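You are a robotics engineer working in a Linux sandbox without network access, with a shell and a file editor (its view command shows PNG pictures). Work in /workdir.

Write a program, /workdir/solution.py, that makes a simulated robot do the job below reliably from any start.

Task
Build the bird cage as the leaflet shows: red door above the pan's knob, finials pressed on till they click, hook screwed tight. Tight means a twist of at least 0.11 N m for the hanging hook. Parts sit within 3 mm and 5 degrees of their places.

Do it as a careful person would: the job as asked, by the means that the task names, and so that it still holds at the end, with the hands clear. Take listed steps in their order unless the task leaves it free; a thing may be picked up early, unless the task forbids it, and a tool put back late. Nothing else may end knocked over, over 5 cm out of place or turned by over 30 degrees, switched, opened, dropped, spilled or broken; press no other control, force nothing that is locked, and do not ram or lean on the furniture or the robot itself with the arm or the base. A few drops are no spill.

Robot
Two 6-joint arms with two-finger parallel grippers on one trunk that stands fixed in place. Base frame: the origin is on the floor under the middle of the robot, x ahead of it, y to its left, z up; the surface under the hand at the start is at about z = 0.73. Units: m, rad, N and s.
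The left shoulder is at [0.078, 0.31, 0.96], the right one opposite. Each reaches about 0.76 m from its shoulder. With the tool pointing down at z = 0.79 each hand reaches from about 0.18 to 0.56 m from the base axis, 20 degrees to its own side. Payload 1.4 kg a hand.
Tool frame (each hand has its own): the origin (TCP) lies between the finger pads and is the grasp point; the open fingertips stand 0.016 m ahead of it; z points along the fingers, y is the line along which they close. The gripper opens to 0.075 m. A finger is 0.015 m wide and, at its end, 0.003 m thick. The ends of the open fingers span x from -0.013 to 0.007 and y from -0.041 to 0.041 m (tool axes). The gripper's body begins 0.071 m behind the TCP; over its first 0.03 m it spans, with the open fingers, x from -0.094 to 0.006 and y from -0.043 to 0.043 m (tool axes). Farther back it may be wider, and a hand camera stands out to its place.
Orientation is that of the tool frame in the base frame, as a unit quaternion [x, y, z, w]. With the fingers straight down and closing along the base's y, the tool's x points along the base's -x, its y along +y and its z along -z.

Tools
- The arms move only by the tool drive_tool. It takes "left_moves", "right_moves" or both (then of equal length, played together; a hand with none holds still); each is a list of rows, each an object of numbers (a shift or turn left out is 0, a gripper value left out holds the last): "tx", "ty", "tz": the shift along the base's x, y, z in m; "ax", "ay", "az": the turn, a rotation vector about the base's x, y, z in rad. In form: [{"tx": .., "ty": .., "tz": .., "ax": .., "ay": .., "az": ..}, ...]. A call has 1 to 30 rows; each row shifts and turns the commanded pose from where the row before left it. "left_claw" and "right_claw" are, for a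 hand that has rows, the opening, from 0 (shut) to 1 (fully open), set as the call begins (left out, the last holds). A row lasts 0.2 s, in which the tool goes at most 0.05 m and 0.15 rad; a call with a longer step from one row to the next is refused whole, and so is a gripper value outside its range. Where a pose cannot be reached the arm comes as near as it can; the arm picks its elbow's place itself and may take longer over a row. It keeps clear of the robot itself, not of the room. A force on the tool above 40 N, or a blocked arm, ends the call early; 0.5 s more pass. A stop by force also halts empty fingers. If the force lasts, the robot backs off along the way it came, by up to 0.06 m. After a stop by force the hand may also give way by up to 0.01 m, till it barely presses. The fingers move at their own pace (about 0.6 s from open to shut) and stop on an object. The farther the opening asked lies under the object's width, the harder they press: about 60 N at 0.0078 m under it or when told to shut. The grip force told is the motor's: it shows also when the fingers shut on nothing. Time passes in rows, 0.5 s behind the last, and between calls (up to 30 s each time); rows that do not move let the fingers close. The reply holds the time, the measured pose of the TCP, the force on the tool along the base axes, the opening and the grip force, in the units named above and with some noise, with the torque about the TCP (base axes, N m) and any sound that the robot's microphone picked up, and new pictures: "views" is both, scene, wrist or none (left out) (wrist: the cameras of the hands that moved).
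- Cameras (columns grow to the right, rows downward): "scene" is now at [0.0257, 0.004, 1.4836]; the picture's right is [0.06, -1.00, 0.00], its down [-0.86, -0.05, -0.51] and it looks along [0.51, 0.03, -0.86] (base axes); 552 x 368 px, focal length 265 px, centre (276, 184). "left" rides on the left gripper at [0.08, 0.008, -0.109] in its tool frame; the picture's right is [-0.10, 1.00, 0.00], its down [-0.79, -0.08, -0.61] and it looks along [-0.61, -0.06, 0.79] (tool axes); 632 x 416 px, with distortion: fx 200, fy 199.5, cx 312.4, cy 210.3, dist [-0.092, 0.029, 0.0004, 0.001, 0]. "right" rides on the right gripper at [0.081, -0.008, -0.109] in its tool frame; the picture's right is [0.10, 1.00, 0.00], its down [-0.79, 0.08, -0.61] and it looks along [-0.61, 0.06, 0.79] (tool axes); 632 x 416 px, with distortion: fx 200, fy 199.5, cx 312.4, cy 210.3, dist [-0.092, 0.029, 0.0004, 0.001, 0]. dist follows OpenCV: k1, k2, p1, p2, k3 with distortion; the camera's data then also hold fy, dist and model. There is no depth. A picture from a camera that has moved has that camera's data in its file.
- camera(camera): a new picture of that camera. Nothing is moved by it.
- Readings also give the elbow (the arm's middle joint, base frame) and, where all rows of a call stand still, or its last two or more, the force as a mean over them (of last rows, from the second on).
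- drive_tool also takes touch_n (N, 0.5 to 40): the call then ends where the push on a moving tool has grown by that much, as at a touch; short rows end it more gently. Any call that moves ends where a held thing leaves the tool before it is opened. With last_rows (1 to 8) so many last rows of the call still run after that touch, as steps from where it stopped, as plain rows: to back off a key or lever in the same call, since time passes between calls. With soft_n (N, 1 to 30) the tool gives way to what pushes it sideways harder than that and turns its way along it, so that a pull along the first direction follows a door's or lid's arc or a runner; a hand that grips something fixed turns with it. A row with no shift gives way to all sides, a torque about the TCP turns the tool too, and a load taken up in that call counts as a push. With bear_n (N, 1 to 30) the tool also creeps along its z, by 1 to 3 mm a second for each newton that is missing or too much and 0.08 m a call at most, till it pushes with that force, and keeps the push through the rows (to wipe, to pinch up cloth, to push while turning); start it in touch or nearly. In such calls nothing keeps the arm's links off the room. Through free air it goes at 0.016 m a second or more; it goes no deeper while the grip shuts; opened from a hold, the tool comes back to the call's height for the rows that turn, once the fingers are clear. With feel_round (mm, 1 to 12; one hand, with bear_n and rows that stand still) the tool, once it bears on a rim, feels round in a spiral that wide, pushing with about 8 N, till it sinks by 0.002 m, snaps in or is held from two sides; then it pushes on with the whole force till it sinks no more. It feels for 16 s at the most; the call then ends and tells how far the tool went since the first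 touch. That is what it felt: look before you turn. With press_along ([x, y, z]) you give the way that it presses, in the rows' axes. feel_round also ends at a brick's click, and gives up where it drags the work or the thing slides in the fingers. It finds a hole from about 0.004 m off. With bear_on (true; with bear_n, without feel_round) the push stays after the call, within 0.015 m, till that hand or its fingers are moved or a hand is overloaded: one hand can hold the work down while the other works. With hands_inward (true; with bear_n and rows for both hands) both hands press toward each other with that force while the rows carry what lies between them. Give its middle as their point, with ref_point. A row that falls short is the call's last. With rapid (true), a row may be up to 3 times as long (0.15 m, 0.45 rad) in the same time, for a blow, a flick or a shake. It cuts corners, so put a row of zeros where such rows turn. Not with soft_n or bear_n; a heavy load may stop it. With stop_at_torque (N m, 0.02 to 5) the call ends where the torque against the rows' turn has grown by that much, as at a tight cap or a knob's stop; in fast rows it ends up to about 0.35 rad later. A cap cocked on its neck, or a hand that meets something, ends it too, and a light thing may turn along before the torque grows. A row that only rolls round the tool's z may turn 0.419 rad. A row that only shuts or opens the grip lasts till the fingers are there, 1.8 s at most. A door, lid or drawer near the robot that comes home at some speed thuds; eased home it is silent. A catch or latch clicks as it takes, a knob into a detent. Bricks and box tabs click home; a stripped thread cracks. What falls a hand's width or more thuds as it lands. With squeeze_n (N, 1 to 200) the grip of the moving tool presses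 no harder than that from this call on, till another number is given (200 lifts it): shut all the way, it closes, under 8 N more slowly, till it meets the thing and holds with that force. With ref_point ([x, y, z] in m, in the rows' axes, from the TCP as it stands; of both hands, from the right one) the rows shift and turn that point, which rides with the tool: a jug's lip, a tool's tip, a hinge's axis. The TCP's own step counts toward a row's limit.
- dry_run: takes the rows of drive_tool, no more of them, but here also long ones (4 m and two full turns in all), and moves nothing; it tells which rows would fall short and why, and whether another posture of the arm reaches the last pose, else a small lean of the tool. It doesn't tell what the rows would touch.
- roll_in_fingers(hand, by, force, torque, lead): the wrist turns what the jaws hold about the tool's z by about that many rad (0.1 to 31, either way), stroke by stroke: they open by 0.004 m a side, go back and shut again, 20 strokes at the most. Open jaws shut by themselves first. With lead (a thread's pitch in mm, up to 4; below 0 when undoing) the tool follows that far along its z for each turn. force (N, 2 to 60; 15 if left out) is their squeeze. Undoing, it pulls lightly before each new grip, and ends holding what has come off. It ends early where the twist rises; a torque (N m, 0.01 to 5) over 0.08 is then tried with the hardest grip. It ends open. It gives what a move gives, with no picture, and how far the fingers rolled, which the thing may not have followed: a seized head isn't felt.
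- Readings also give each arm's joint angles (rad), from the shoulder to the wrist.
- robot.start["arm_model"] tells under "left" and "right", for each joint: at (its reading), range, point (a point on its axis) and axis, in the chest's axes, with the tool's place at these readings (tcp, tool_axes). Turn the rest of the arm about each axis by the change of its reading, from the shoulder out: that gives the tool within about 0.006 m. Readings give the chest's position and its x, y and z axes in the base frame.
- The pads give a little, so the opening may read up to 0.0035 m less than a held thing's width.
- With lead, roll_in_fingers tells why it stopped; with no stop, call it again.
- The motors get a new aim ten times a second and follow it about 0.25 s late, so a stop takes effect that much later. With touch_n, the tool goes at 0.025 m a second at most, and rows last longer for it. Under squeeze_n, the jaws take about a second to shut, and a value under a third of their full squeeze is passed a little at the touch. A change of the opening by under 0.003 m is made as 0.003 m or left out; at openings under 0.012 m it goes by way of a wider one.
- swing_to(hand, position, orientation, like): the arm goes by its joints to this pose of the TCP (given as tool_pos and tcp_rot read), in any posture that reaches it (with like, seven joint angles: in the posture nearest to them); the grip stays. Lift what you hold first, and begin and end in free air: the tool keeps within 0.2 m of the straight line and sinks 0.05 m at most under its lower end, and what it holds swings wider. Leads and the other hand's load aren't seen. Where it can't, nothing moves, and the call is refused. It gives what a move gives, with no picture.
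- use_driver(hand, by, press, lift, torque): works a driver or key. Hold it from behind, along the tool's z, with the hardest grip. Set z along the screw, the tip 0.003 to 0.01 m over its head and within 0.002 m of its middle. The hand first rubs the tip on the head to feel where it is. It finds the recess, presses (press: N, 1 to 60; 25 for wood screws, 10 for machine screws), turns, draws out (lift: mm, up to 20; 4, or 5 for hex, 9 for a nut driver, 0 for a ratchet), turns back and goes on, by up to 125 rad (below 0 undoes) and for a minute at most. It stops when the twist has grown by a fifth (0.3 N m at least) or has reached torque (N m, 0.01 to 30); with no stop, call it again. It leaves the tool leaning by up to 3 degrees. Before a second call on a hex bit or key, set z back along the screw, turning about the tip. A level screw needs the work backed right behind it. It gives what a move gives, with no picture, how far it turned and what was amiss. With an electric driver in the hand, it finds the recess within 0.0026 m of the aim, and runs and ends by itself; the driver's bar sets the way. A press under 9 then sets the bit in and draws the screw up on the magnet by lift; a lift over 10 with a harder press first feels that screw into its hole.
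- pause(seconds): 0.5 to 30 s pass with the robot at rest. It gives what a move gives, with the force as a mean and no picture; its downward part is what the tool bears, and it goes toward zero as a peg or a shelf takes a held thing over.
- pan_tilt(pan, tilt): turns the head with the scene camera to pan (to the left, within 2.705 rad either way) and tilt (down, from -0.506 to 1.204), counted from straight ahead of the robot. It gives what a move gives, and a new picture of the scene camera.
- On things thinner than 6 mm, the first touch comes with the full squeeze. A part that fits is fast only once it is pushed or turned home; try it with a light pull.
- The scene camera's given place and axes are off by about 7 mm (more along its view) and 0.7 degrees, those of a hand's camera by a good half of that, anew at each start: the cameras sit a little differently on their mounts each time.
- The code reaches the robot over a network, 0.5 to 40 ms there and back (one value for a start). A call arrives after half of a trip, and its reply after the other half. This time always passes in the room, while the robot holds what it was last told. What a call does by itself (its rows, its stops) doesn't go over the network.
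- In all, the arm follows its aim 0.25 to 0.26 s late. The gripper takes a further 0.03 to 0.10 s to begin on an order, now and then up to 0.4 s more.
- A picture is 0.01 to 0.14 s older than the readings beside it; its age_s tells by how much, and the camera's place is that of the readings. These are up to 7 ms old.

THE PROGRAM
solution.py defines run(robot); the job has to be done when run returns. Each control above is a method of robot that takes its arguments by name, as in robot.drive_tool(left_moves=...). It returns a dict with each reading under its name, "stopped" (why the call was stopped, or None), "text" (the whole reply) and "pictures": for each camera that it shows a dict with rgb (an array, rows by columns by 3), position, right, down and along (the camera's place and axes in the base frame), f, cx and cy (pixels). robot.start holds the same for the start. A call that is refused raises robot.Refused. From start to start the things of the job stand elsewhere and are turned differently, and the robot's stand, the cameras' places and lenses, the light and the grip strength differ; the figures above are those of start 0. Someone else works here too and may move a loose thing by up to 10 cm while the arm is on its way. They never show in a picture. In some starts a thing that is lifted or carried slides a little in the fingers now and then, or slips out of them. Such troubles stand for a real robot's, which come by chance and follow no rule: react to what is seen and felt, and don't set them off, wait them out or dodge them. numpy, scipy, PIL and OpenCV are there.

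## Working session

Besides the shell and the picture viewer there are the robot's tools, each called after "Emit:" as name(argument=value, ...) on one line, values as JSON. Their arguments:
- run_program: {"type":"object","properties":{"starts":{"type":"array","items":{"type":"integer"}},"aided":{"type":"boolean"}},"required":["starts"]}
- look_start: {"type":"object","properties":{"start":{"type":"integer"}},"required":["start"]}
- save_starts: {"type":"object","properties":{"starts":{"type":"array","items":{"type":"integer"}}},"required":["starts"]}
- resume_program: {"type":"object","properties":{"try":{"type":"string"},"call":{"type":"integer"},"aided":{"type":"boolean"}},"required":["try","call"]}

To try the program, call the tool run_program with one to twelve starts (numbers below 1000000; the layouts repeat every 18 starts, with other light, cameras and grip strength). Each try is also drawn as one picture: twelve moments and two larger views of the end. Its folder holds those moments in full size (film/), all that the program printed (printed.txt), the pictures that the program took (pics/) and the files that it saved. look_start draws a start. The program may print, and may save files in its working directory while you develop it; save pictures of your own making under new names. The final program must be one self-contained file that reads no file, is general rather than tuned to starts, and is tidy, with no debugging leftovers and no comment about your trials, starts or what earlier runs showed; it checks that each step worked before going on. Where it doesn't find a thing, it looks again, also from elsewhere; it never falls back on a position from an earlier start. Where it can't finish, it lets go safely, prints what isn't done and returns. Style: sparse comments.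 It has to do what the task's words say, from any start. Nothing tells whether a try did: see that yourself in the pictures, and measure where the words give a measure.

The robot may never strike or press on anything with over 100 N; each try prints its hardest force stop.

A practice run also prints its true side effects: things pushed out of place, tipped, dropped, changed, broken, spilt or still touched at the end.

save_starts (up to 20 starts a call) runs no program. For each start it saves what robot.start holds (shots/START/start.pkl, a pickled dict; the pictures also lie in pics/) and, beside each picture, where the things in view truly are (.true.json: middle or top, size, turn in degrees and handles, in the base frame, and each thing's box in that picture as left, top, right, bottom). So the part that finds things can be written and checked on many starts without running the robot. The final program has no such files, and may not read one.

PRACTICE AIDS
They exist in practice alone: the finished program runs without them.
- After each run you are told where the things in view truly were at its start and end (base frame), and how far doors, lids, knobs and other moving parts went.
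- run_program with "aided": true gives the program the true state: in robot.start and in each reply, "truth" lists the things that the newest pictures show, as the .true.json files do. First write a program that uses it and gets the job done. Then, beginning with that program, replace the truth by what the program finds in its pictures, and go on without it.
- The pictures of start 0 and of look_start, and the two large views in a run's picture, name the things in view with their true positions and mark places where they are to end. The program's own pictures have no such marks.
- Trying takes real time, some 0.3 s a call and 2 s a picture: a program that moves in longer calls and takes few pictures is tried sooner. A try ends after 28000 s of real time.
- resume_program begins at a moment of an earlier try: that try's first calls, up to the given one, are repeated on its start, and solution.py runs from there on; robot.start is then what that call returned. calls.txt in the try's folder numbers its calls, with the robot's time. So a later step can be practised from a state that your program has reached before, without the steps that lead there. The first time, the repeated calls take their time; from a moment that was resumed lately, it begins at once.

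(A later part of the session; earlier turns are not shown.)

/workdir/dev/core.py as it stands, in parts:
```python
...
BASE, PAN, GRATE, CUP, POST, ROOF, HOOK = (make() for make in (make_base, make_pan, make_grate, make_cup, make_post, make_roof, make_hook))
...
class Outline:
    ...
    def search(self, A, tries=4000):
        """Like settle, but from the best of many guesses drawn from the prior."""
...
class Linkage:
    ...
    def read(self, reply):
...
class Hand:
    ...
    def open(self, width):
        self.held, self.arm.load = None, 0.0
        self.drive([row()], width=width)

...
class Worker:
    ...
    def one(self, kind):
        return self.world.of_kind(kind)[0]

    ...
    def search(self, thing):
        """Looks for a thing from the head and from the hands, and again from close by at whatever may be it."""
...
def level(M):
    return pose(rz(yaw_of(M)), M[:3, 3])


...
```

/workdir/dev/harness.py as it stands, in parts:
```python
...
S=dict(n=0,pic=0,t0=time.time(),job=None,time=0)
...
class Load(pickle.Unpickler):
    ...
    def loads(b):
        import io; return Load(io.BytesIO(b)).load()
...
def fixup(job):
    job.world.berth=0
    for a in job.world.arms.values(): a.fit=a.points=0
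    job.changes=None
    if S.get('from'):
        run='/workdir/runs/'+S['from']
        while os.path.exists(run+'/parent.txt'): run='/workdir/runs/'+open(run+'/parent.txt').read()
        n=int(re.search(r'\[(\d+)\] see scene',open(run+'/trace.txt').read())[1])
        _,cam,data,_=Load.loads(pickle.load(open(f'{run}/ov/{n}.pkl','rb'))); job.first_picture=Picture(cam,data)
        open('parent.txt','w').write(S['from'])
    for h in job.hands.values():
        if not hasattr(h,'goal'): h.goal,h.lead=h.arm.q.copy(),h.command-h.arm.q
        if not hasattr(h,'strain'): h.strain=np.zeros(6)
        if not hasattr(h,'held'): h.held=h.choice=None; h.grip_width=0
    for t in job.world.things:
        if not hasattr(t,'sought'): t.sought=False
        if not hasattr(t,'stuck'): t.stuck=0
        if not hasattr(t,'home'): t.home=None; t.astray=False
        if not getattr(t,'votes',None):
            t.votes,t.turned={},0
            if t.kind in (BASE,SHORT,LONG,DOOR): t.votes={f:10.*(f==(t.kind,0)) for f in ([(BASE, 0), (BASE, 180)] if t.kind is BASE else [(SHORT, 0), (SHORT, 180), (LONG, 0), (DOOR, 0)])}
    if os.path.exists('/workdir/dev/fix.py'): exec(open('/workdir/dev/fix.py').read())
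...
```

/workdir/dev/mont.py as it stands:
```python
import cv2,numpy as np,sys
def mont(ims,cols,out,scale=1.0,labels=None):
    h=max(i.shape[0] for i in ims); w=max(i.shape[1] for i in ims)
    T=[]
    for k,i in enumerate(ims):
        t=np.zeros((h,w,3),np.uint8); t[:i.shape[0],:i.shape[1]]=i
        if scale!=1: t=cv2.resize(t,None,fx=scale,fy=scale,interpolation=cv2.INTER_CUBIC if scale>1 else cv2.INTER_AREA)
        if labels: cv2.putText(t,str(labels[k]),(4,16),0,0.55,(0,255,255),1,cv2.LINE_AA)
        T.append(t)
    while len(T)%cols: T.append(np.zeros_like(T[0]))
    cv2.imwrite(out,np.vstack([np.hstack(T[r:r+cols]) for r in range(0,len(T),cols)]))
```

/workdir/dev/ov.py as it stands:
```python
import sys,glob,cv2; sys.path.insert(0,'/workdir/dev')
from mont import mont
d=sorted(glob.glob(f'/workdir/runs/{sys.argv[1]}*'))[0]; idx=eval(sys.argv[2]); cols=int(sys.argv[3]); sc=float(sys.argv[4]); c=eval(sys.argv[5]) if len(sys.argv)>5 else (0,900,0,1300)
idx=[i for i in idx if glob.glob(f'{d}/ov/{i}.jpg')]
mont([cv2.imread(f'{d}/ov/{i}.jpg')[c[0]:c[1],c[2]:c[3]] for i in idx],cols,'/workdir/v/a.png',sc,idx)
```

```bash
cd /workdir && sed -n 330,700p src/j_work.py
```

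```text
        return True

    def make_handy(self, thing, grips, targets, **options):
        """For a part that no grip takes to its place. It is pushed only after the others of its kind have had their turn."""
        if not self.shift_on_table(thing, grips, targets, **options):
            thing.stuck += 1
            if thing.stuck == 1 or thing.parent is not self.world.table or not self.nudge(thing):
                raise Trouble(f'no grip takes the {thing.kind.name} to its place')

    def stand_up(self, thing):
        """Turns a part that has fallen over a quarter turn toward upright. Let go a little short of that, it tips into place."""
        kind, roll, inverted = thing.kind, roll_of(thing.pose), tilt_of(thing.pose) > 135
        spots = self.spots(thing, ry(105 if inverted else 15) @ rz(roll), 10)
        tasks = [(grips_across(kind, roll + turn), [(X @ at(0, 0, 0, turn), way @ at(0, 0, 0, turn)) for X, way in spots])
                 for turn in (range(0, 360, 30) if inverted else [0])]
        found = [c for grips, targets in tasks if (c := choose(self.hands.values(), thing, grips, self.lifted(thing), targets))]
        if not found:
            return self.make_handy(thing, *tasks[0])
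        self.move_on_table(thing, max(found, key=lambda c: c.score))

    def lift_height(self, thing):
        grips = self.grips[thing.kind]
        return max(grips.lift, grips.entry + 0.03) if thing.parent is self.one(BASE) else grips.lift

    def pick_up(self, thing, choice):
        log('fit', thing.kind.name, choice.hand.side, round(choice.score, 2), 'tilt %.0f' % (180 - tilt_of(choice.pose)), choice.frame[:3, 3] * 1000, yaw_of(choice.frame))
        hand, rise = choice.hand, self.lift_height(thing)
        clear = extent([thing])[0][2] + rise
        self.park(self.other(hand))
        self.take(thing, choice)
        hand.line(moved(hand.pose, rise * UP), step=0.008)
        hand.look(thing)
        if choice.has_slid(thing):
            if thing.kind.distance(apply(inv(thing.local), [(0, 0, 0.009)]))[0] > 0.001:
                self.put_back(hand)
                raise Trouble(f'the {thing.kind.name} has slid to the fingertips')
            hand.line(moved(hand.pose, max(clear - extent([thing])[0][2], 0) * UP), step=0.008)
            hand.look(thing)

    def take(self, thing, choice):
        hand, grips, world = choice.hand, choice.grips, self.world
        holder = [thing.parent] if thing.parent in world.things else []

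        def tool(back):
            return thing.pose @ moved(choice.pose, back * choice.away)

        hand.travel(tool(0.05), width=grips.opening)
        hand.look(*holder, thing)
        self.expect(thing)
        least = 0.5 * thing.fit if thing.points > 40 else 0.2
        hand.line(tool(0.02))
        hand.look(thing)
        self.expect(thing, least)
        hand.line(tool(0.012), tool(0), step=0.006)
        hand.shut(grips.squeeze)
        extra = hand.arm.width - grips.width
        if not max(-0.005, 0.001 - grips.width) < extra < (0.009 if thing.kind is BASE else 0.003):
            hand.leave(choice)
            thing.astray = not thing.in_hand
            raise Trouble(f'missed the {thing.kind.name}')
        if not thing.in_hand:
            thing.home = thing.parent, thing.local
        world.attach(thing, hand.arm)
        world.shake(thing, spread(0.6, 2, 0.4, 1.5, 0.7, 3 if grips.flat else 0.7), choice.frame)
        world.tie(thing, hand.arm, inv(choice.pose), spread(99, max(0.3, extra / MM), 99, 0.4, 99, 0.3 if grips.flat else 99), choice.frame)
        hand.held, hand.choice, hand.arm.load = thing, choice, thing.kind.mass * (thing.kind is not BASE)

    @staticmethod
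    def expect(thing, least=None):
        """Checks that the last picture showed a thing where it should be. A finial hardly shows in the hand's shadow."""
        log('expect', thing.kind.name, thing.points, '%.2f' % thing.fit)
        least = least or (0.3 if thing.sought or thing.points < 40 else 0.55 if thing.kind in (BASE, PAN, ROOF) else 0.38)
        if thing.points >= 15 and thing.fit < (0.1 if thing.kind is FINIAL else least) and not thing.in_hand:
            thing.astray = True
            raise Trouble(f'the {thing.kind.name} is not where it was')

    def set_down(self, thing, choice, parent, local):
        hand, place = choice.hand, parent.pose @ local
        hand.travel(moved(place, choice.grips.lift * UP) @ inv(thing.local))
        for x, y in ((0, 0), (0, 0), (1, 2), (-1, -2), (2, -1), (-2, 1)):
            hand.look(thing)
            place = parent.pose @ local @ at(x, y, 0)
            hand.line(*(moved(place, share * choice.grips.lift * UP) @ inv(thing.local) for share in (0.8, 0.15)), step=0.005, touch_n=5)
            hand.line(place @ inv(thing.local), step=0.004, force=-1.0 * UP)
            above = extent([thing])[0][2] - apply(place, thing.kind.points)[:, 2].min()
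            if above < 0.012 if parent is self.world.table else (thing.pose - place)[2, 3] < 0.007:
                return self.let_go(thing, choice, parent)
            hand.line(moved(place, 0.8 * choice.grips.lift * UP) @ inv(thing.local), step=0.008)
        raise Trouble(f'the {thing.kind.name} cannot be set down')

    def let_go(self, thing, choice, parent):
        choice.hand.line(choice.hand.pose)
        self.world.attach(thing, parent)
        self.world.shake(thing, spread(0.7, 0.7, 0.7, 0.7, 0.7, 0.7))
        choice.hand.leave(choice)

    # ---- after a trouble

    def notice_changes(self):
        """Someone else works here too: checks that the loose things still stand where they did."""
        pic = self.scene_picture()
        for thing in self.world.things:
            if thing.parent is self.world.table and (thing.kind not in CONTENTS or any(t.parent is thing for t in self.world.things)):
                agree = self.world.try_out(pic, thing, np.diag(spread(2, 2, 1, 0.2, 0.2, 1)))[1]
                if len(agree) > 1 and agree.mean() < 0.45:
                    log('changed?', thing.kind.name, len(agree), round(agree.mean(), 2))
                    self.find_shifted(thing, pic)

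    def search(self, thing):
        """Looks for a thing from the head and from the hands, and again from close by at whatever may be it."""
        lost_at, thing.astray = np.r_[thing.pose[:2, 3], TABLE_Z], True
        around_cage = sorted(apply(self.one(BASE).pose, [(0.17, 0, 0), (-0.17, 0, 0), (0, 0.15, 0), (0, -0.15, 0)]),
                             key=lambda site: np.linalg.norm(site - lost_at))
        for site, slope in [(None, 0), (lost_at, 65), (lost_at, 40)] + [(site, 60) for site in around_cage]:
            if self.find_again(thing, self.picture_of(site, 0.3, slope), lost_at, 0.28) and thing.astray:
                middle = apply(thing.pose, thing.kind.points).mean(0)
                self.find_again(thing, self.picture_of(middle, 0.2, 55), middle, 0.04)
            if not thing.astray:
                thing.sought = True
                return
        raise Trouble(f'the {thing.kind.name} is nowhere to be seen')

    def picture_of(self, site, distance, slope):
        """A picture of a place from the nearer hand that can see it, else one from the head."""
        for hand in [] if site is None else sorted(self.free_hands(), key=lambda h: np.linalg.norm(h.arm.chain.foot - site)):
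            self.park(self.other(hand))
            if self.view(hand, site + 0.03 * QUARTERS, distance, slope):
                hand.look()
                return hand.picture
        self.park_both()
        pic = self.scene_picture()
        self.world.see(pic)
        self.changes = Changes(self.world, self.first_picture, pic)
        return pic

    def find_again(self, thing, pic, near, reach):
        """True if the picture shows the thing or something like it; it stays astray unless it is seen clearly."""
        if thing.parent.kind in CONTENTS:
            self.find_shifted(thing.parent, pic)
        if (thing.parent is not self.world.table and thing.points >= 15 and thing.fit > 0.45
                or self.fell_back(thing, pic) or thing.kind is BASE and self.find_shifted(thing, pic)):
            thing.astray = False
        return not thing.astray or thing.kind is not BASE and self.find_dropped(thing, pic, near, reach)

    def find_dropped(self, thing, pic, near, reach):
        world, kind = self.world, thing.kind
        finder, others = Finder(world, pic, self.changes), [t for t in world.things if t is not thing]
        low, high = np.clip([near[:2] - reach, near[:2] + reach], *TABLE_AREA)
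        rests = FALLEN.get(kind, [rz(0)])
        if kind in (POST, PERCH):
            rests = [ry(lean) @ rests[0] for lean in (0, -12, 12)]
        found = [finder.find(Pattern([(kind, resting(kind, R))]), low, high, others) for R in rests]
        score, X = max(found, key=lambda f: f[0])
        log('find dropped', kind.name, pic.camera, *('%.2f %s t%.0f r%.0f |' % (f[0], f[1][:3, 3] * 1000, tilt_of(f[1]), roll_of(f[1])) for f in found if f[0]))
        if score < 0.55:
            return False
        flat = world.table.pose @ settled(kind, inv(world.table.pose) @ X)
        if room_for(apply(flat, kind.points), others, thing) > 0:
            self.locate(thing, flat, pic, 0.1 if tilt_of(flat) < 45 else 2)
        else:
            self.locate(thing, X, pic, 5)
        pixels = np.linalg.norm(kind.high - kind.low) * pic.f[0] / np.linalg.norm((X - world.camera_pose(pic))[:3, 3])
        if score > (0.66 if reach < 0.1 else 0.8) and pixels > 27:
            thing.astray = False
            world.see(pic)
        return True

    def find_shifted(self, thing, pic):
        """Looks for a thing that stands upright on the table, with all that it carries."""
        world, upright = self.world, shift(0, 0, -thing.kind.low[2])
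        members = [(thing.kind, upright)] + [(t.kind, upright @ inv(thing.pose) @ t.pose) for t in world.things if t is not thing and t.rides_on(thing)]
        place, yaws = thing.pose[:2, 3], yaw_of(thing.pose) + np.arange(-60, 61, 10)
        others = [t for t in world.things if not t.rides_on(thing)]
        score, X = Finder(world, pic).find(Pattern(members), place - 0.13, place + 0.13, others, yaws)
        log('find again', thing.kind.name, pic.camera, round(score, 2), None if X is None else (X[:3, 3] * 1000, yaw_of(X)))
        if score > 0.66:
            self.locate(thing, X, pic)
            world.see(pic)
        return score > 0.66

    def fell_back(self, thing, pic):
        """Whether a part that slipped out stands in its holder again."""
        holder, local = thing.home or (self.world.table, None)
        if holder.kind in (RACK, REST):
            return self.guess(pic, thing, holder, [local @ at(x, 0, 0) for x in range(-30, 31, 15)], spread(8, 1.5, 0.5, 2, 0.5, 1))
        return holder.kind in CONTENTS and self.guess(pic, thing, holder, [local], spread(2, 2, 0.5, 1, 1, 5))

    def guess(self, pic, thing, parent, places, sd, least=0.6):
        """Tries a thing at some places on a parent, and takes the best if the picture bears it out."""
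        world, before, found = self.world, (thing.parent, thing.local), []
        for place in places:
            thing.parent, thing.local = parent, place
            _, agree, step = world.try_out(pic, thing, np.diag(sd))
            found.append((agree.mean(), place @ twist(step)))
        share, local = max(found, key=lambda f: f[0])
        log('guess', thing.kind.name, pic.camera, round(share, 2), mmdeg(untwist(inv(places[0]) @ local)))
        if share < least:
            thing.parent, thing.local = before
            return False
        world.put(thing, parent, local, sd / 2)
        world.see(pic)
        return True

    def locate(self, thing, X, pic, wobble=0.1):
        """Puts a thing where a picture has shown it. 'wobble' tells how well its tilt is known, in degrees."""
        world, camera = self.world, self.world.cameras[pic.camera]
        world.put(thing, world.table, inv(world.table.pose) @ X, spread(0, 0, 0, 0, 0, 5 * wobble))
        world.shake(thing, spread(30, 30, 0.15 + wobble / 2, wobble, wobble, 6 * (thing.kind.turns > 0 or wobble > 1)), pose(X[:3, :3].T))
        world.tie(thing, camera, inv(camera.pose) @ X, spread(3, 3, 3, *[2 + 3 * wobble] * 3))

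    def draw_out(self, hand):
        """Lifts a held part straight up until it is clear of everything."""
        thing = hand.held
        P = apply(thing.pose, thing.kind.points)
        rise = next((h for h in np.arange(0, 0.2, 0.01) if room_for(P + h * UP, self.world.things, thing) > 0.012), 0.2)
        if rise:
            hand.line(moved(hand.pose, rise * UP), step=0.006)

    def recover(self):
        """Takes the hands out of the way and looks for whatever has gone astray."""
        for hand in self.hands.values():
            if hand.held and hand.held.kind not in (BASE, PAN):
                with suppress(Trouble):
                    self.draw_out(hand)
        self.park_both()
        for thing in [t for t in self.world.things if t.astray]:
            self.search(thing)
```

```bash
cd /workdir && python3 - <<'E'
p='dev/harness.py'
s=open(p).read()
s=s.replace("""        open('parent.txt','w').write(S['from'])
""","""        open('parent.txt','w').write(S['from'])
        if job.site is None and getattr(job,'k',0)>3:
            m=re.search(r'\\[(\\d+)\\] == checkpoint step 3 done',open(run+'/trace.txt').read())
            job.site=level(Load.loads(open(f'{run}/ck/{m[1]}.pkl','rb').read())[0].one(BASE).pose)
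""")
open(p,'w').write(s)
E
cat dev/fix.py 2>/dev/null; ls runs/029_start92/ck | sort -n | tr '\n' ' '; echo; ls runs/029_start91/ck | sort -n | tr '\n' ' '; grep -n "TROUBLE\|checkpoint" runs/029_start92/trace.txt | tail -20; grep -n "TROUBLE\|checkpoint" runs/029_start91/trace.txt | tail -30; echo "dict(resume=('029_start92',542))" > dev/cfg.txt
```

```text
25.pkl 86.pkl 93.pkl 128.pkl 135.pkl 139.pkl 152.pkl 163.pkl 176.pkl 187.pkl 200.pkl 211.pkl 224.pkl 237.pkl 250.pkl 261.pkl 274.pkl 286.pkl 299.pkl 324.pkl 341.pkl 355.pkl 372.pkl 396.pkl 419.pkl 434.pkl 451.pkl 465.pkl 482.pkl 494.pkl 505.pkl 516.pkl 530.pkl 542.pkl 547.pkl 559.pkl 574.pkl 585.pkl 600.pkl 661.pkl 782.pkl 906.pkl 1000.pkl 1106.pkl 1198.pkl 1305.pkl 
25.pkl 56.pkl 64.pkl 94.pkl 101.pkl 105.pkl 118.pkl 129.pkl 142.pkl 153.pkl 166.pkl 179.pkl 192.pkl 203.pkl 263.pkl 291.pkl 319.pkl 347.pkl 357.pkl 369.pkl 382.pkl 393.pkl 414.pkl 425.pkl 446.pkl 472.pkl 505.pkl 506.pkl 509.pkl 510.pkl 511.pkl 512.pkl 513.pkl 514.pkl 809:[547] == checkpoint trouble real 1145
825:[559] == checkpoint hover real 1160
847:[574] == checkpoint step 20 done real 1193
862:[585] == checkpoint hover real 1206
884:[600] == checkpoint step 21 done real 1239
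989:[661] TROUBLE missed the finial
990:[661] == checkpoint trouble real 1354
1215:[782] TROUBLE the finial does not come to lie handy
1216:[782] == checkpoint trouble real 1574
1443:[906] TROUBLE the finial does not come to lie handy
1444:[906] == checkpoint trouble real 1793
1607:[1000] TROUBLE the finial does not come to lie handy
1608:[1000] == checkpoint trouble real 1946
1805:[1106] TROUBLE the finial does not come to lie handy
1806:[1106] == checkpoint trouble real 2128
1971:[1198] TROUBLE the finial does not come to lie handy
1972:[1198] == checkpoint trouble real 2279
2168:[1305] TROUBLE the finial does not come to lie handy
2169:[1305] == checkpoint trouble real 2454
2172:    job.k=k; job.attempt(step); job.k=k+1; checkpoint(job,f'step {k} done')
424:[291] == checkpoint trouble real 716
453:[319] TROUBLE the post cannot be set down
454:[319] == checkpoint trouble real 798
483:[347] TROUBLE the post cannot be set down
484:[347] == checkpoint trouble real 885
499:[357] TROUBLE the grip on the post does not take it to its place
500:[357] == checkpoint trouble real 917
516:[369] == checkpoint hover real 938
538:[382] == checkpoint step 9 done real 964
553:[393] == checkpoint hover real 983
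588:[414] == checkpoint step 10 done real 1027
605:[425] == checkpoint hover real 1048
640:[446] == checkpoint step 11 done real 1098
673:[472] == checkpoint hover real 1154
722:[505] == checkpoint step 12 done real 1238
726:[506] TROUBLE no grip takes the short panel to its place
727:[506] == checkpoint trouble real 1246
731:[509] TROUBLE no grip takes the short panel to its place
732:[509] == checkpoint trouble real 1257
734:[510] TROUBLE no grip takes the short panel to its place
735:[510] == checkpoint trouble real 1265
737:[511] TROUBLE no grip takes the short panel to its place
738:[511] == checkpoint trouble real 1274
740:[512] TROUBLE no grip takes the short panel to its place
741:[512] == checkpoint trouble real 1284
743:[513] TROUBLE no grip takes the short panel to its place
744:[513] == checkpoint trouble real 1292
746:[514] TROUBLE no grip takes the short panel to its place
747:[514] == checkpoint trouble real 1299
750:    job.k=k; job.attempt(step); job.k=k+1; checkpoint(job,f'step {k} done')
```

Emit:
resume_program(try="029_start92", call=542, aided=true)

```text
start 92: the program ran to its end; ended at 2642 s after 867 calls; force stops 1, the hardest at 40 N; side effects: none; picture: runs/030_start92/film.png
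truly, at the start (base frame, m): cage base middle [0.596, 0.061, 0.753], turned 178.0 degrees; sliding pan middle [0.371, 0.069, 0.739], turned -1.0 degrees; floor grate middle [0.374, -0.135, 0.739], turned -97.0 degrees; feed cup middle [0.306, -0.292, 0.745], turned 28.0 degrees; feed cup middle [0.507, -0.474, 0.745], turned -28.0 degrees; grooved post middle [0.367, 0.469, 0.832], turned -102.0 degrees; grooved post middle [0.357, 0.418, 0.832], turned -102.0 degrees; grooved post middle [0.346, 0.368, 0.832], turned -102.0 degrees; grooved post middle [0.335, 0.317, 0.832], turned -102.0 degrees; door panel middle [0.553, 0.481, 0.807], turned -15.0 degrees; plain long panel middle [0.539, 0.431, 0.807], turned -15.0 degrees; short panel middle [0.527, 0.387, 0.807], turned -15.0 degrees; short panel middle [0.514, 0.336, 0.807], turned -15.0 degrees; perch middle [0.552, 0.234, 0.751], turned -103.0 degrees; perch middle [0.543, 0.195, 0.751], turned -103.0 degrees; cage roof middle [0.549, -0.209, 0.759], turned -92.0 degrees
truly, at the end (base frame, m): cage base middle [0.387, 0.009, 0.753], turned -81.0 degrees; sliding pan middle [0.363, 0.004, 0.747], turned -81.0 degrees; floor grate middle [0.387, 0.008, 0.776], turned -81.0 degrees; feed cup middle [0.381, 0.047, 0.79], turned -172.0 degrees; feed cup middle [0.394, -0.033, 0.79], turned 99.0 degrees; grooved post middle [0.304, 0.088, 0.84], turned 99.0 degrees; grooved post middle [0.331, -0.091, 0.84], turned 98.0 degrees; grooved post middle [0.443, 0.108, 0.84], turned 98.0 degrees; grooved post middle [0.469, -0.07, 0.84], turned -170.0 degrees; door panel middle [0.318, -0.001, 0.845], turned -81.0 degrees; plain long panel middle [0.456, 0.019, 0.845], turned -82.0 degrees; short panel middle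 [0.399, -0.075, 0.845], turned 9.0 degrees; short panel middle [0.373, 0.091, 0.845], turned -172.0 degrees; perch middle [0.359, 0.002, 0.867], turned -172.0 degrees; perch middle [0.413, 0.01, 0.867], turned -171.0 degrees; cage roof middle [0.386, 0.009, 0.945], turned -81.0 degrees
~~^^^^^^^^^^^^^^^^^^
  File "/workdir/dev/core.py", line 2084, in make_handy
    raise Trouble(f'no grip takes the {thing.kind.name} to its place')
core.Trouble: no grip takes the finial to its place
```

```bash
cd /workdir && grep -v " see \|drive_tool\|swing_to" runs/030_start92/trace.txt | cut -c1-240 | head -120
```

```text
[544] pan_tilt r 0 {'pan': 0.0, 'tilt': 1.05} t 827.8 F [-0.1, 0.0, -0.7] w 32.0 stops so far: 1, the hardest at 40 N
[544] guess finial scene 0.0 [0. 0. 0. 0. 0. 0.]
[544] find dropped finial scene 0.44 [ 672.9 -290.2  726.4] t0 r5 | 0.81 [ 665.1 -446.8  735.3] t90 r1 |
[544] truth []
[546] guess finial right 0.0 [0. 0. 0. 0. 0. 0.]
[546] find dropped finial right 0.49 [ 651.6 -430.8  726.3] t1 r155 | 0.66 [ 672.1 -446.3  735.1] t89 r1 |
[548] guess finial right 0.0 [0. 0. 0. 0. 0. 0.]
[548] find dropped finial right 0.61 [704.9 -97.  726.2] t1 r-93 | 0.74 [703.6 -91.4 735. ] t90 r-0 |
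[550] guess finial right 0.0 [0. 0. 0. 0. 0. 0.]
[550] find dropped finial right 0.38 [729.7 -97.3 726.5] t1 r-5 | 0.45 [ 740.3 -110.   735.3] t90 r1 |
[552] guess finial right 0.0 [0. 0. 0. 0. 0. 0.]
[552] find dropped finial right 0.65 [478.7   2.4 773.3] t1 r50 | 0.77 [ 660.2 -403.   743.2] t90 r1 |
[554] guess finial right 0.0 [0. 0. 0. 0. 0. 0.]
[554] find dropped finial right 0.54 [ 655.2 -431.9  726.6] t2 r14 | 0.74 [ 672.  -446.4  735.5] t90 r1 |
[555] pan_tilt r 0 {'pan': 0.0, 'tilt': 1.05} t 852.4 F [-0.7, -0.1, -0.2] w 74.5 stops so far: 1, the hardest at 40 N
[555] TROUBLE no grip takes the finial to its place
[555] == checkpoint trouble real 645
[557] pan_tilt r 0 {'pan': 0.0, 'tilt': 1.05} t 857.8 F [0.6, 0.4, 0.3] w 74.5 stops so far: 1, the hardest at 40 N
[557] fit finial right -0.09 tilt 40 [ 0.  0. 10.] -14.999999999999996
[559] expect finial 20 1.00
[561] expect finial 32 0.87
[567] == checkpoint hover real 659
[569]    hover [-1. -1.] [ 0.9 -1.6  3.2] [0.3 0.3 0.2] [0.5 1.5 0.8]
[570]    dip [ 1.7  0.8 -1.7] [ 0.2  0.2 -0.2] [0.3 0.  1. ]
[572]    seen [ 0.6  0.4 -6.6] [ 0.1  0.  -0.2] [0.8 0.5 0.3]
[574] down [ 0.6  0.8  1.3  0.   0.1 -0.2]
[578]   pressed 16 True
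[582] seated finial [ 0.1  0.3  0.1 -0.   0.  -0. ] 28 0.6120048773550996
[582] == checkpoint step 20 done real 690
[583] pan_tilt r 0 {'pan': 0.0, 'tilt': 1.05} t 889.4 F [-0.8, -0.6, -0.5] w 31.6 stops so far: 1, the hardest at 40 N
[583] fit finial right -0.04 tilt 20 [ 0.  0. 10.] -30.00000000000003
[585] expect finial 27 0.99
[587] expect finial 25 0.96
[593] == checkpoint hover real 702
[595]    hover [-1. -1.] [ 0.2 -1.9  5.6] [ 0.  -0.3  0.4] [-0.5 -0.6  0.4]
[596]    dip [ 1.4 -1.  -4.3] [ 0.2  0.4 -0.1] [ 0.3 -0.1  0.5]
[598]    seen [ 1.2 -1.4 -8.2] [ 0.4  0.4 -0.1] [-0.1 -0.8 -0.4]
[600] down [ 0.5 -0.9  2.1 -0.1 -0.1 -0.2]
[604]   pressed 16 True
[608] seated finial [-0.2 -0.   0.2 -0.  -0.  -0. ] 30 0.9701936007714261
[608] == checkpoint step 21 done real 728
[609] pan_tilt r 0 {'pan': 0.0, 'tilt': 1.05} t 920.6 F [0.5, 0.2, -0.5] w 31.6 stops so far: 1, the hardest at 40 N
[609] nudge -0.65 right [52.4 24.9  0. ] -0.16
[618] pan_tilt r 0 {'pan': 0.0, 'tilt': 1.05} t 940.5 F [0.3, -0.4, 0.7] w 0.0 stops so far: 1, the hardest at 40 N
[618] guess finial scene 0.0 [0. 0. 0. 0. 0. 0.]
[618] find dropped finial scene 0.45 [ 680.5 -291.2  726.5] t0 r6 | 0.72 [ 675.6 -409.3  735.3] t90 r0 |
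[618] truth ['finial [469, -70, 940] [0.018, 0.018, 0.03]']
[620] guess finial right 0.0 [0. 0. 0. 0. 0. 0.]
[620] find dropped finial right 0.54 [ 665.5 -433.8  727. ] t2 r32 | 0.73 [ 677.2 -453.2  736. ] t91 r1 |
[620] nudge 0.18 right [-85.5 -20.8   0. ] -0.15
[629] pan_tilt r 0 {'pan': 0.0, 'tilt': 1.05} t 963.7 F [0.2, 0.5, 0.6] w 0.0 stops so far: 1, the hardest at 40 N
[629] guess finial scene 0.0 [0. 0. 0. 0. 0. 0.]
[629] find dropped finial scene 0.46 [ 684.6 -291.5  726.5] t0 r5 | 0.81 [ 689.  -300.9  735.4] t90 r1 |
[629] truth ['finial [469, -70, 940] [0.018, 0.018, 0.03]']
[631] guess finial right 0.0 [0. 0. 0. 0. 0. 0.]
[631] find dropped finial right 0.52 [ 687.1 -246.3  726.2] t1 r110 | 0.63 [ 700.1 -295.5  735.4] t90 r0 |
[633] guess finial right 0.0 [0. 0. 0. 0. 0. 0.]
[633] find dropped finial right 0.57 [ 781.4 -556.6  725.6] t0 r6 | 0.76 [ 683.8 -424.5  735.2] t89 r1 |
[635] guess finial right 0.0 [0. 0. 0. 0. 0. 0.]
[635] find dropped finial right 0.49 [ 671.  -415.1  726.7] t2 r-10 | 0.66 [ 684.1 -423.8  735.2] t89 r1 |
[635] nudge -0.69 right [ 2.  32.9  0. ] -0.31
[644] pan_tilt r 0 {'pan': 0.0, 'tilt': 1.05} t 994.6 F [0.0, -0.7, -0.3] w 0.0 stops so far: 1, the hardest at 40 N
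[644] guess finial scene 0.0 [0. 0. 0. 0. 0. 0.]
[644] find dropped finial scene 0.45 [ 710.3 -519.4  726.2] t0 r5 | 0.84 [ 626.6 -355.2  800.9] t90 r-0 |
[644] truth ['finial [469, -70, 940] [0.018, 0.018, 0.03]']
[646] guess finial right 0.0 [0. 0. 0. 0. 0. 0.]
[646] find dropped finial right 0.50 [ 600.9 -385.2  791.8] t2 r-124 | 0.62 [ 609.2 -397.9  801.3] t91 r1 |
[648] guess finial right 0.0 [0. 0. 0. 0. 0. 0.]
[648] find dropped finial right 0.61 [ 695.6 -240.9  726.6] t1 r124 | 0.70 [ 705.6 -233.   735.1] t90 r-1 |
[650] guess finial right 0.0 [0. 0. 0. 0. 0. 0.]
[650] find dropped finial right 0.54 [ 688.3 -241.7  726.3] t1 r96 | 0.63 [ 692.2 -246.1  735.8] t91 r0 |
[652] guess finial right 0.0 [0. 0. 0. 0. 0. 0.]
[652] find dropped finial right 0.57 [ 686.6 -472.7  726.6] t1 r44 | 0.72 [ 686.3 -450.7  735.8] t90 r1 |
[654] guess finial right 0.0 [0. 0. 0. 0. 0. 0.]
[654] find dropped finial right 0.52 [ 675.  -416.1  726.6] t2 r-3 | 0.69 [ 690.2 -422.6  734.9] t88 r1 |
[654] nudge -0.73 right [29.  15.7  0. ] -0.42
[663] pan_tilt r 0 {'pan': 0.0, 'tilt': 1.05} t 1031.7 F [0.5, -0.6, 0.6] w 0.0 stops so far: 1, the hardest at 40 N
[663] guess finial scene 0.0 [0. 0. 0. 0. 0. 0.]
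[663] find dropped finial scene 0.44 [ 776.8 -550.1  725.6] t0 r6 | 0.78 [ 626.1 -380.4  800.9] t90 r1 |
[663] truth ['finial [469, -70, 940] [0.018, 0.018, 0.03]']
[665] guess finial right 0.0 [0. 0. 0. 0. 0. 0.]
[665] find dropped finial right 0.48 [ 625.7 -390.3  761.5] t1 r114 | 0.61 [ 611.7 -397.6  801. ] t90 r1 |
[667] pan_tilt r 0 {'pan': 0.0, 'tilt': 1.05} t 1043.1 F [0.3, 0.6, 0.3] w 74.9 stops so far: 1, the hardest at 40 N
[667] guess finial scene 0.0 [0. 0. 0. 0. 0. 0.]
[667] find dropped finial scene 0.44 [ 776.5 -550.3  725.6] t0 r6 | 0.74 [ 684.9 -418.   735.3] t90 r1 |
[667] truth ['finial [469, -70, 940] [0.018, 0.018, 0.03]']
[669] guess finial right 0.0 [0. 0. 0. 0. 0. 0.]
[669] find dropped finial right 0.57 [ 698.5 -391.5  727.2] t1 r-41 | 0.74 [ 690.6 -424.8  735.1] t88 r1 |
[669] nudge -0.68 right [ 0.7 33.   0. ] -0.26
[678] pan_tilt r 0 {'pan': 0.0, 'tilt': 1.05} t 1066.8 F [0.3, 0.4, 0.1] w 0.0 stops so far: 1, the hardest at 40 N
[678] guess finial scene 0.0 [0. 0. 0. 0. 0. 0.]
[678] find dropped finial scene 0.44 [ 716.4 -518.9  726.1] t0 r6 | 0.77 [ 682.3 -389.7  735.5] t90 r-0 |
[678] truth ['finial [469, -70, 940] [0.018, 0.018, 0.03]']
[680] guess finial right 0.0 [0. 0. 0. 0. 0. 0.]
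[680] find dropped finial right 0.53 [ 681.2 -391.2  726.4] t0 r57 | 0.68 [ 688.8 -405.8  736.7] t93 r1 |
[680] nudge -0.64 right [  1.6 -33.    0. ] -0.12
[689] pan_tilt r 0 {'pan': 0.0, 'tilt': 1.05} t 1091.1 F [0.5, -0.1, 0.6] w 0.0 stops so far: 1, the hardest at 40 N
[689] guess finial scene 0.0 [0. 0. 0. 0. 0. 0.]
[689] find dropped finial scene 0.44 [ 782.5 -552.1  725.7] t0 r5 | 0.74 [ 627.7 -378.8  801. ] t90 r1 |
[689] truth ['finial [469, -70, 940] [0.018, 0.018, 0.03]']
[691] guess finial right 0.0 [0. 0. 0. 0. 0. 0.]
[691] find dropped finial right 0.43 [ 600.2 -376.6  792. ] t2 r14 | 0.62 [ 610.5 -395.4  801.1] t90 r1 |
[693] guess finial right 0.0 [0. 0. 0. 0. 0. 0.]
[693] find dropped finial right 0.59 [ 699.6 -230.6  726.5] t1 r69 | 0.71 [ 687.3 -432.3  735.3] t90 r-1 |
[695] guess finial right 0.0 [0. 0. 0. 0. 0. 0.]
[695] find dropped finial right 0.54 [ 712.  -480.1  726.1] t2 r-66 | 0.69 [ 692.7 -420.6  735.1] t89 r0 |
[695] nudge -0.68 right [30.3 13.   0. ] -0.28
[704] pan_tilt r 0 {'pan': 0.0, 'tilt': 1.05} t 1120.3 F [-0.3, -0.6, 0.2] w 0.0 stops so far: 1, the hardest at 40 N
[704] guess finial scene 0.0 [0. 0. 0. 0. 0. 0.]
[704] find dropped finial scene 0.44 [ 782.5 -552.5  725.7] t0 r5 | 0.78 [ 683.2 -389.   735.5] t90 r-0 |
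[704] truth ['finial [469, -70, 940] [0.018, 0.018, 0.03]']
[706] guess finial right 0.0 [0. 0. 0. 0. 0. 0.]
[706] find dropped finial right 0.53 [ 694.9 -387.2  726.9] t1 r9 | 0.68 [ 691.  -409.7  735.9] t90 r1 |
[706] nudge -0.64 right [  7.6 -32.1   0. ] -0.14
[715] pan_tilt r 0 {'pan': 0.0, 'tilt': 1.05} t 1144.2 F [0.5, 0.1, 0.1] w 0.0 stops so far: 1, the hardest at 40 N
[715] guess finial scene 0.0 [0. 0. 0. 0. 0. 0.]
[715] find dropped finial scene 0.44 [ 717.2 -519.4  726.2] t0 r5 | 0.78 [ 683.1 -390.1  735.5] t90 r-0 |
[715] truth ['finial [469, -70, 940] [0.018, 0.018, 0.03]']
[717] guess finial right 0.0 [0. 0. 0. 0. 0. 0.]
[717] find dropped finial right 0.52 [ 679.7 -392.   726.7] t1 r40 | 0.67 [ 690.1 -414.5  736. ] t90 r1 |
```

```bash
cd /workdir && python3 dev/ov.py 030_start92 "[544,546,554,620]" 2 0.75 && grep "TROUBLE\|nudge" runs/030_start92/trace.txt | cut -c1-200
```

```text
[555] TROUBLE no grip takes the finial to its place
[609] nudge -0.65 right [52.4 24.9  0. ] -0.16
[620] nudge 0.18 right [-85.5 -20.8   0. ] -0.15
[635] nudge -0.69 right [ 2.  32.9  0. ] -0.31
[654] nudge -0.73 right [29.  15.7  0. ] -0.42
[669] nudge -0.68 right [ 0.7 33.   0. ] -0.26
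[680] nudge -0.64 right [  1.6 -33.    0. ] -0.12
[695] nudge -0.68 right [30.3 13.   0. ] -0.28
[706] nudge -0.64 right [  7.6 -32.1   0. ] -0.14
[717] TROUBLE the finial does not come to lie handy
[719] nudge -0.65 right [-15.2  86.7   0. ] -0.18
[738] nudge -0.68 right [30.3 13.1  0. ] -0.26
[757] nudge -0.71 right [ 27.7 -18.    0. ] -0.37
[772] nudge -0.65 right [  3.6 -32.8   0. ] -0.16
[795] nudge 0.24 right [-43.3 -38.5   0. ] -0.16
[806] nudge -0.65 right [  9.6 -31.6   0. ] -0.18
[817] nudge 0.25 right [-44.  -37.8   0. ] -0.16
[836] nudge -0.67 right [ -0.4 -33.    0. ] -0.22
[855] TROUBLE the finial does not come to lie handy
[857] nudge -0.63 right [ 1.9 32.9  0. ] -0.1
[868] nudge -0.68 right [37.6 44.2  0. ] -0.28
[883] nudge 0.15 right [-45.8 -35.6   0. ] -0.27
[902] nudge -0.65 right [32.2  7.   0. ] -0.16
[917] nudge -0.68 right [-16.5 -28.6   0. ] -0.2
[932] nudge -0.68 right [-16.5 -28.6   0. ] -0.2
[943] nudge -0.68 right [38.7 43.2  0. ] -0.28
[958] nudge 0.21 right [-33.4 -47.4   0. ] -0.32
[973] TROUBLE the finial does not come to lie handy
[975] nudge -0.68 right [-19.1 -26.9   0. ] -0.19
[990] nudge -0.64 right [-12.9 -30.4   0. ] -0.13
[1021] nudge 0.16 right [-39.9 -42.    0. ] -0.4
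[1032] nudge -0.68 right [-16.7 -28.5   0. ] -0.2
[1043] nudge -0.64 right [ 10.3 -31.4   0. ] -0.14
[1054] nudge 0.09 right [-65.4 -58.9   0. ] -0.49
[1069] nudge -0.66 right [-16.8 -28.4   0. ] -0.14
[1092] nudge 0.09 right [-66.2 -58.    0. ] -0.5
[1103] TROUBLE the finial does not come to lie handy
[1105] nudge -0.62 right [ -5.2 -32.6   0. ] -0.08
[1120] nudge -0.65 right [-15.5 -29.1   0. ] -0.13
[1133] nudge -0.67 right [ 12.  -30.8   0. ] -0.23
[1148] nudge -0.62 right [ -1.4 -33.    0. ] -0.07
[1171] nudge 0.09 right [-65.1 -59.2   0. ] -0.5
[1182] nudge -0.69 right [-18.7 -27.2   0. ] -0.2
[1195] nudge -0.66 right [-16.7 -28.5   0. ] -0.14
[1206] nudge -0.66 right [-16.5 -28.6   0. ] -0.15
[1221] TROUBLE the finial does not come to lie handy
[1223] nudge 0.19 right [-32.7 -47.9   0. ] -0.39
[1242] nudge -0.64 right [-3.  32.9  0. ] -0.13
[1261] nudge -0.64 right [  9.  -31.8   0. ] -0.14
[1272] nudge 0.26 right [-37.5  79.6   0. ] -0.19
[1289] nudge -0.01 right [-82.6 -30.3   0. ] -0.23
[1300] nudge -0.63 right [-3.4 32.8  0. ] -0.11
[1311] nudge -0.65 right [31.  11.3  0. ] -0.16
[1322] nudge -0.63 right [-5.5 32.5  0. ] -0.11
[1333] TROUBLE the finial does not come to lie handy
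[1335] nudge -0.64 right [-5.3 32.6  0. ] -0.13
[1350] nudge -0.69 right [ 26.1 -20.2   0. ] -0.3
[1361] nudge -0.65 right [31.2 10.8  0. ] -0.16
[1372] nudge -0.66 right [ 22.4 -24.2   0. ] -0.22
[1387] nudge -0.63 right [-3.9 32.8  0. ] -0.1
[1398] nudge -0.65 right [32.4  6.5  0. ] -0.15
[1409] TROUBLE no grip takes the finial to its place
```

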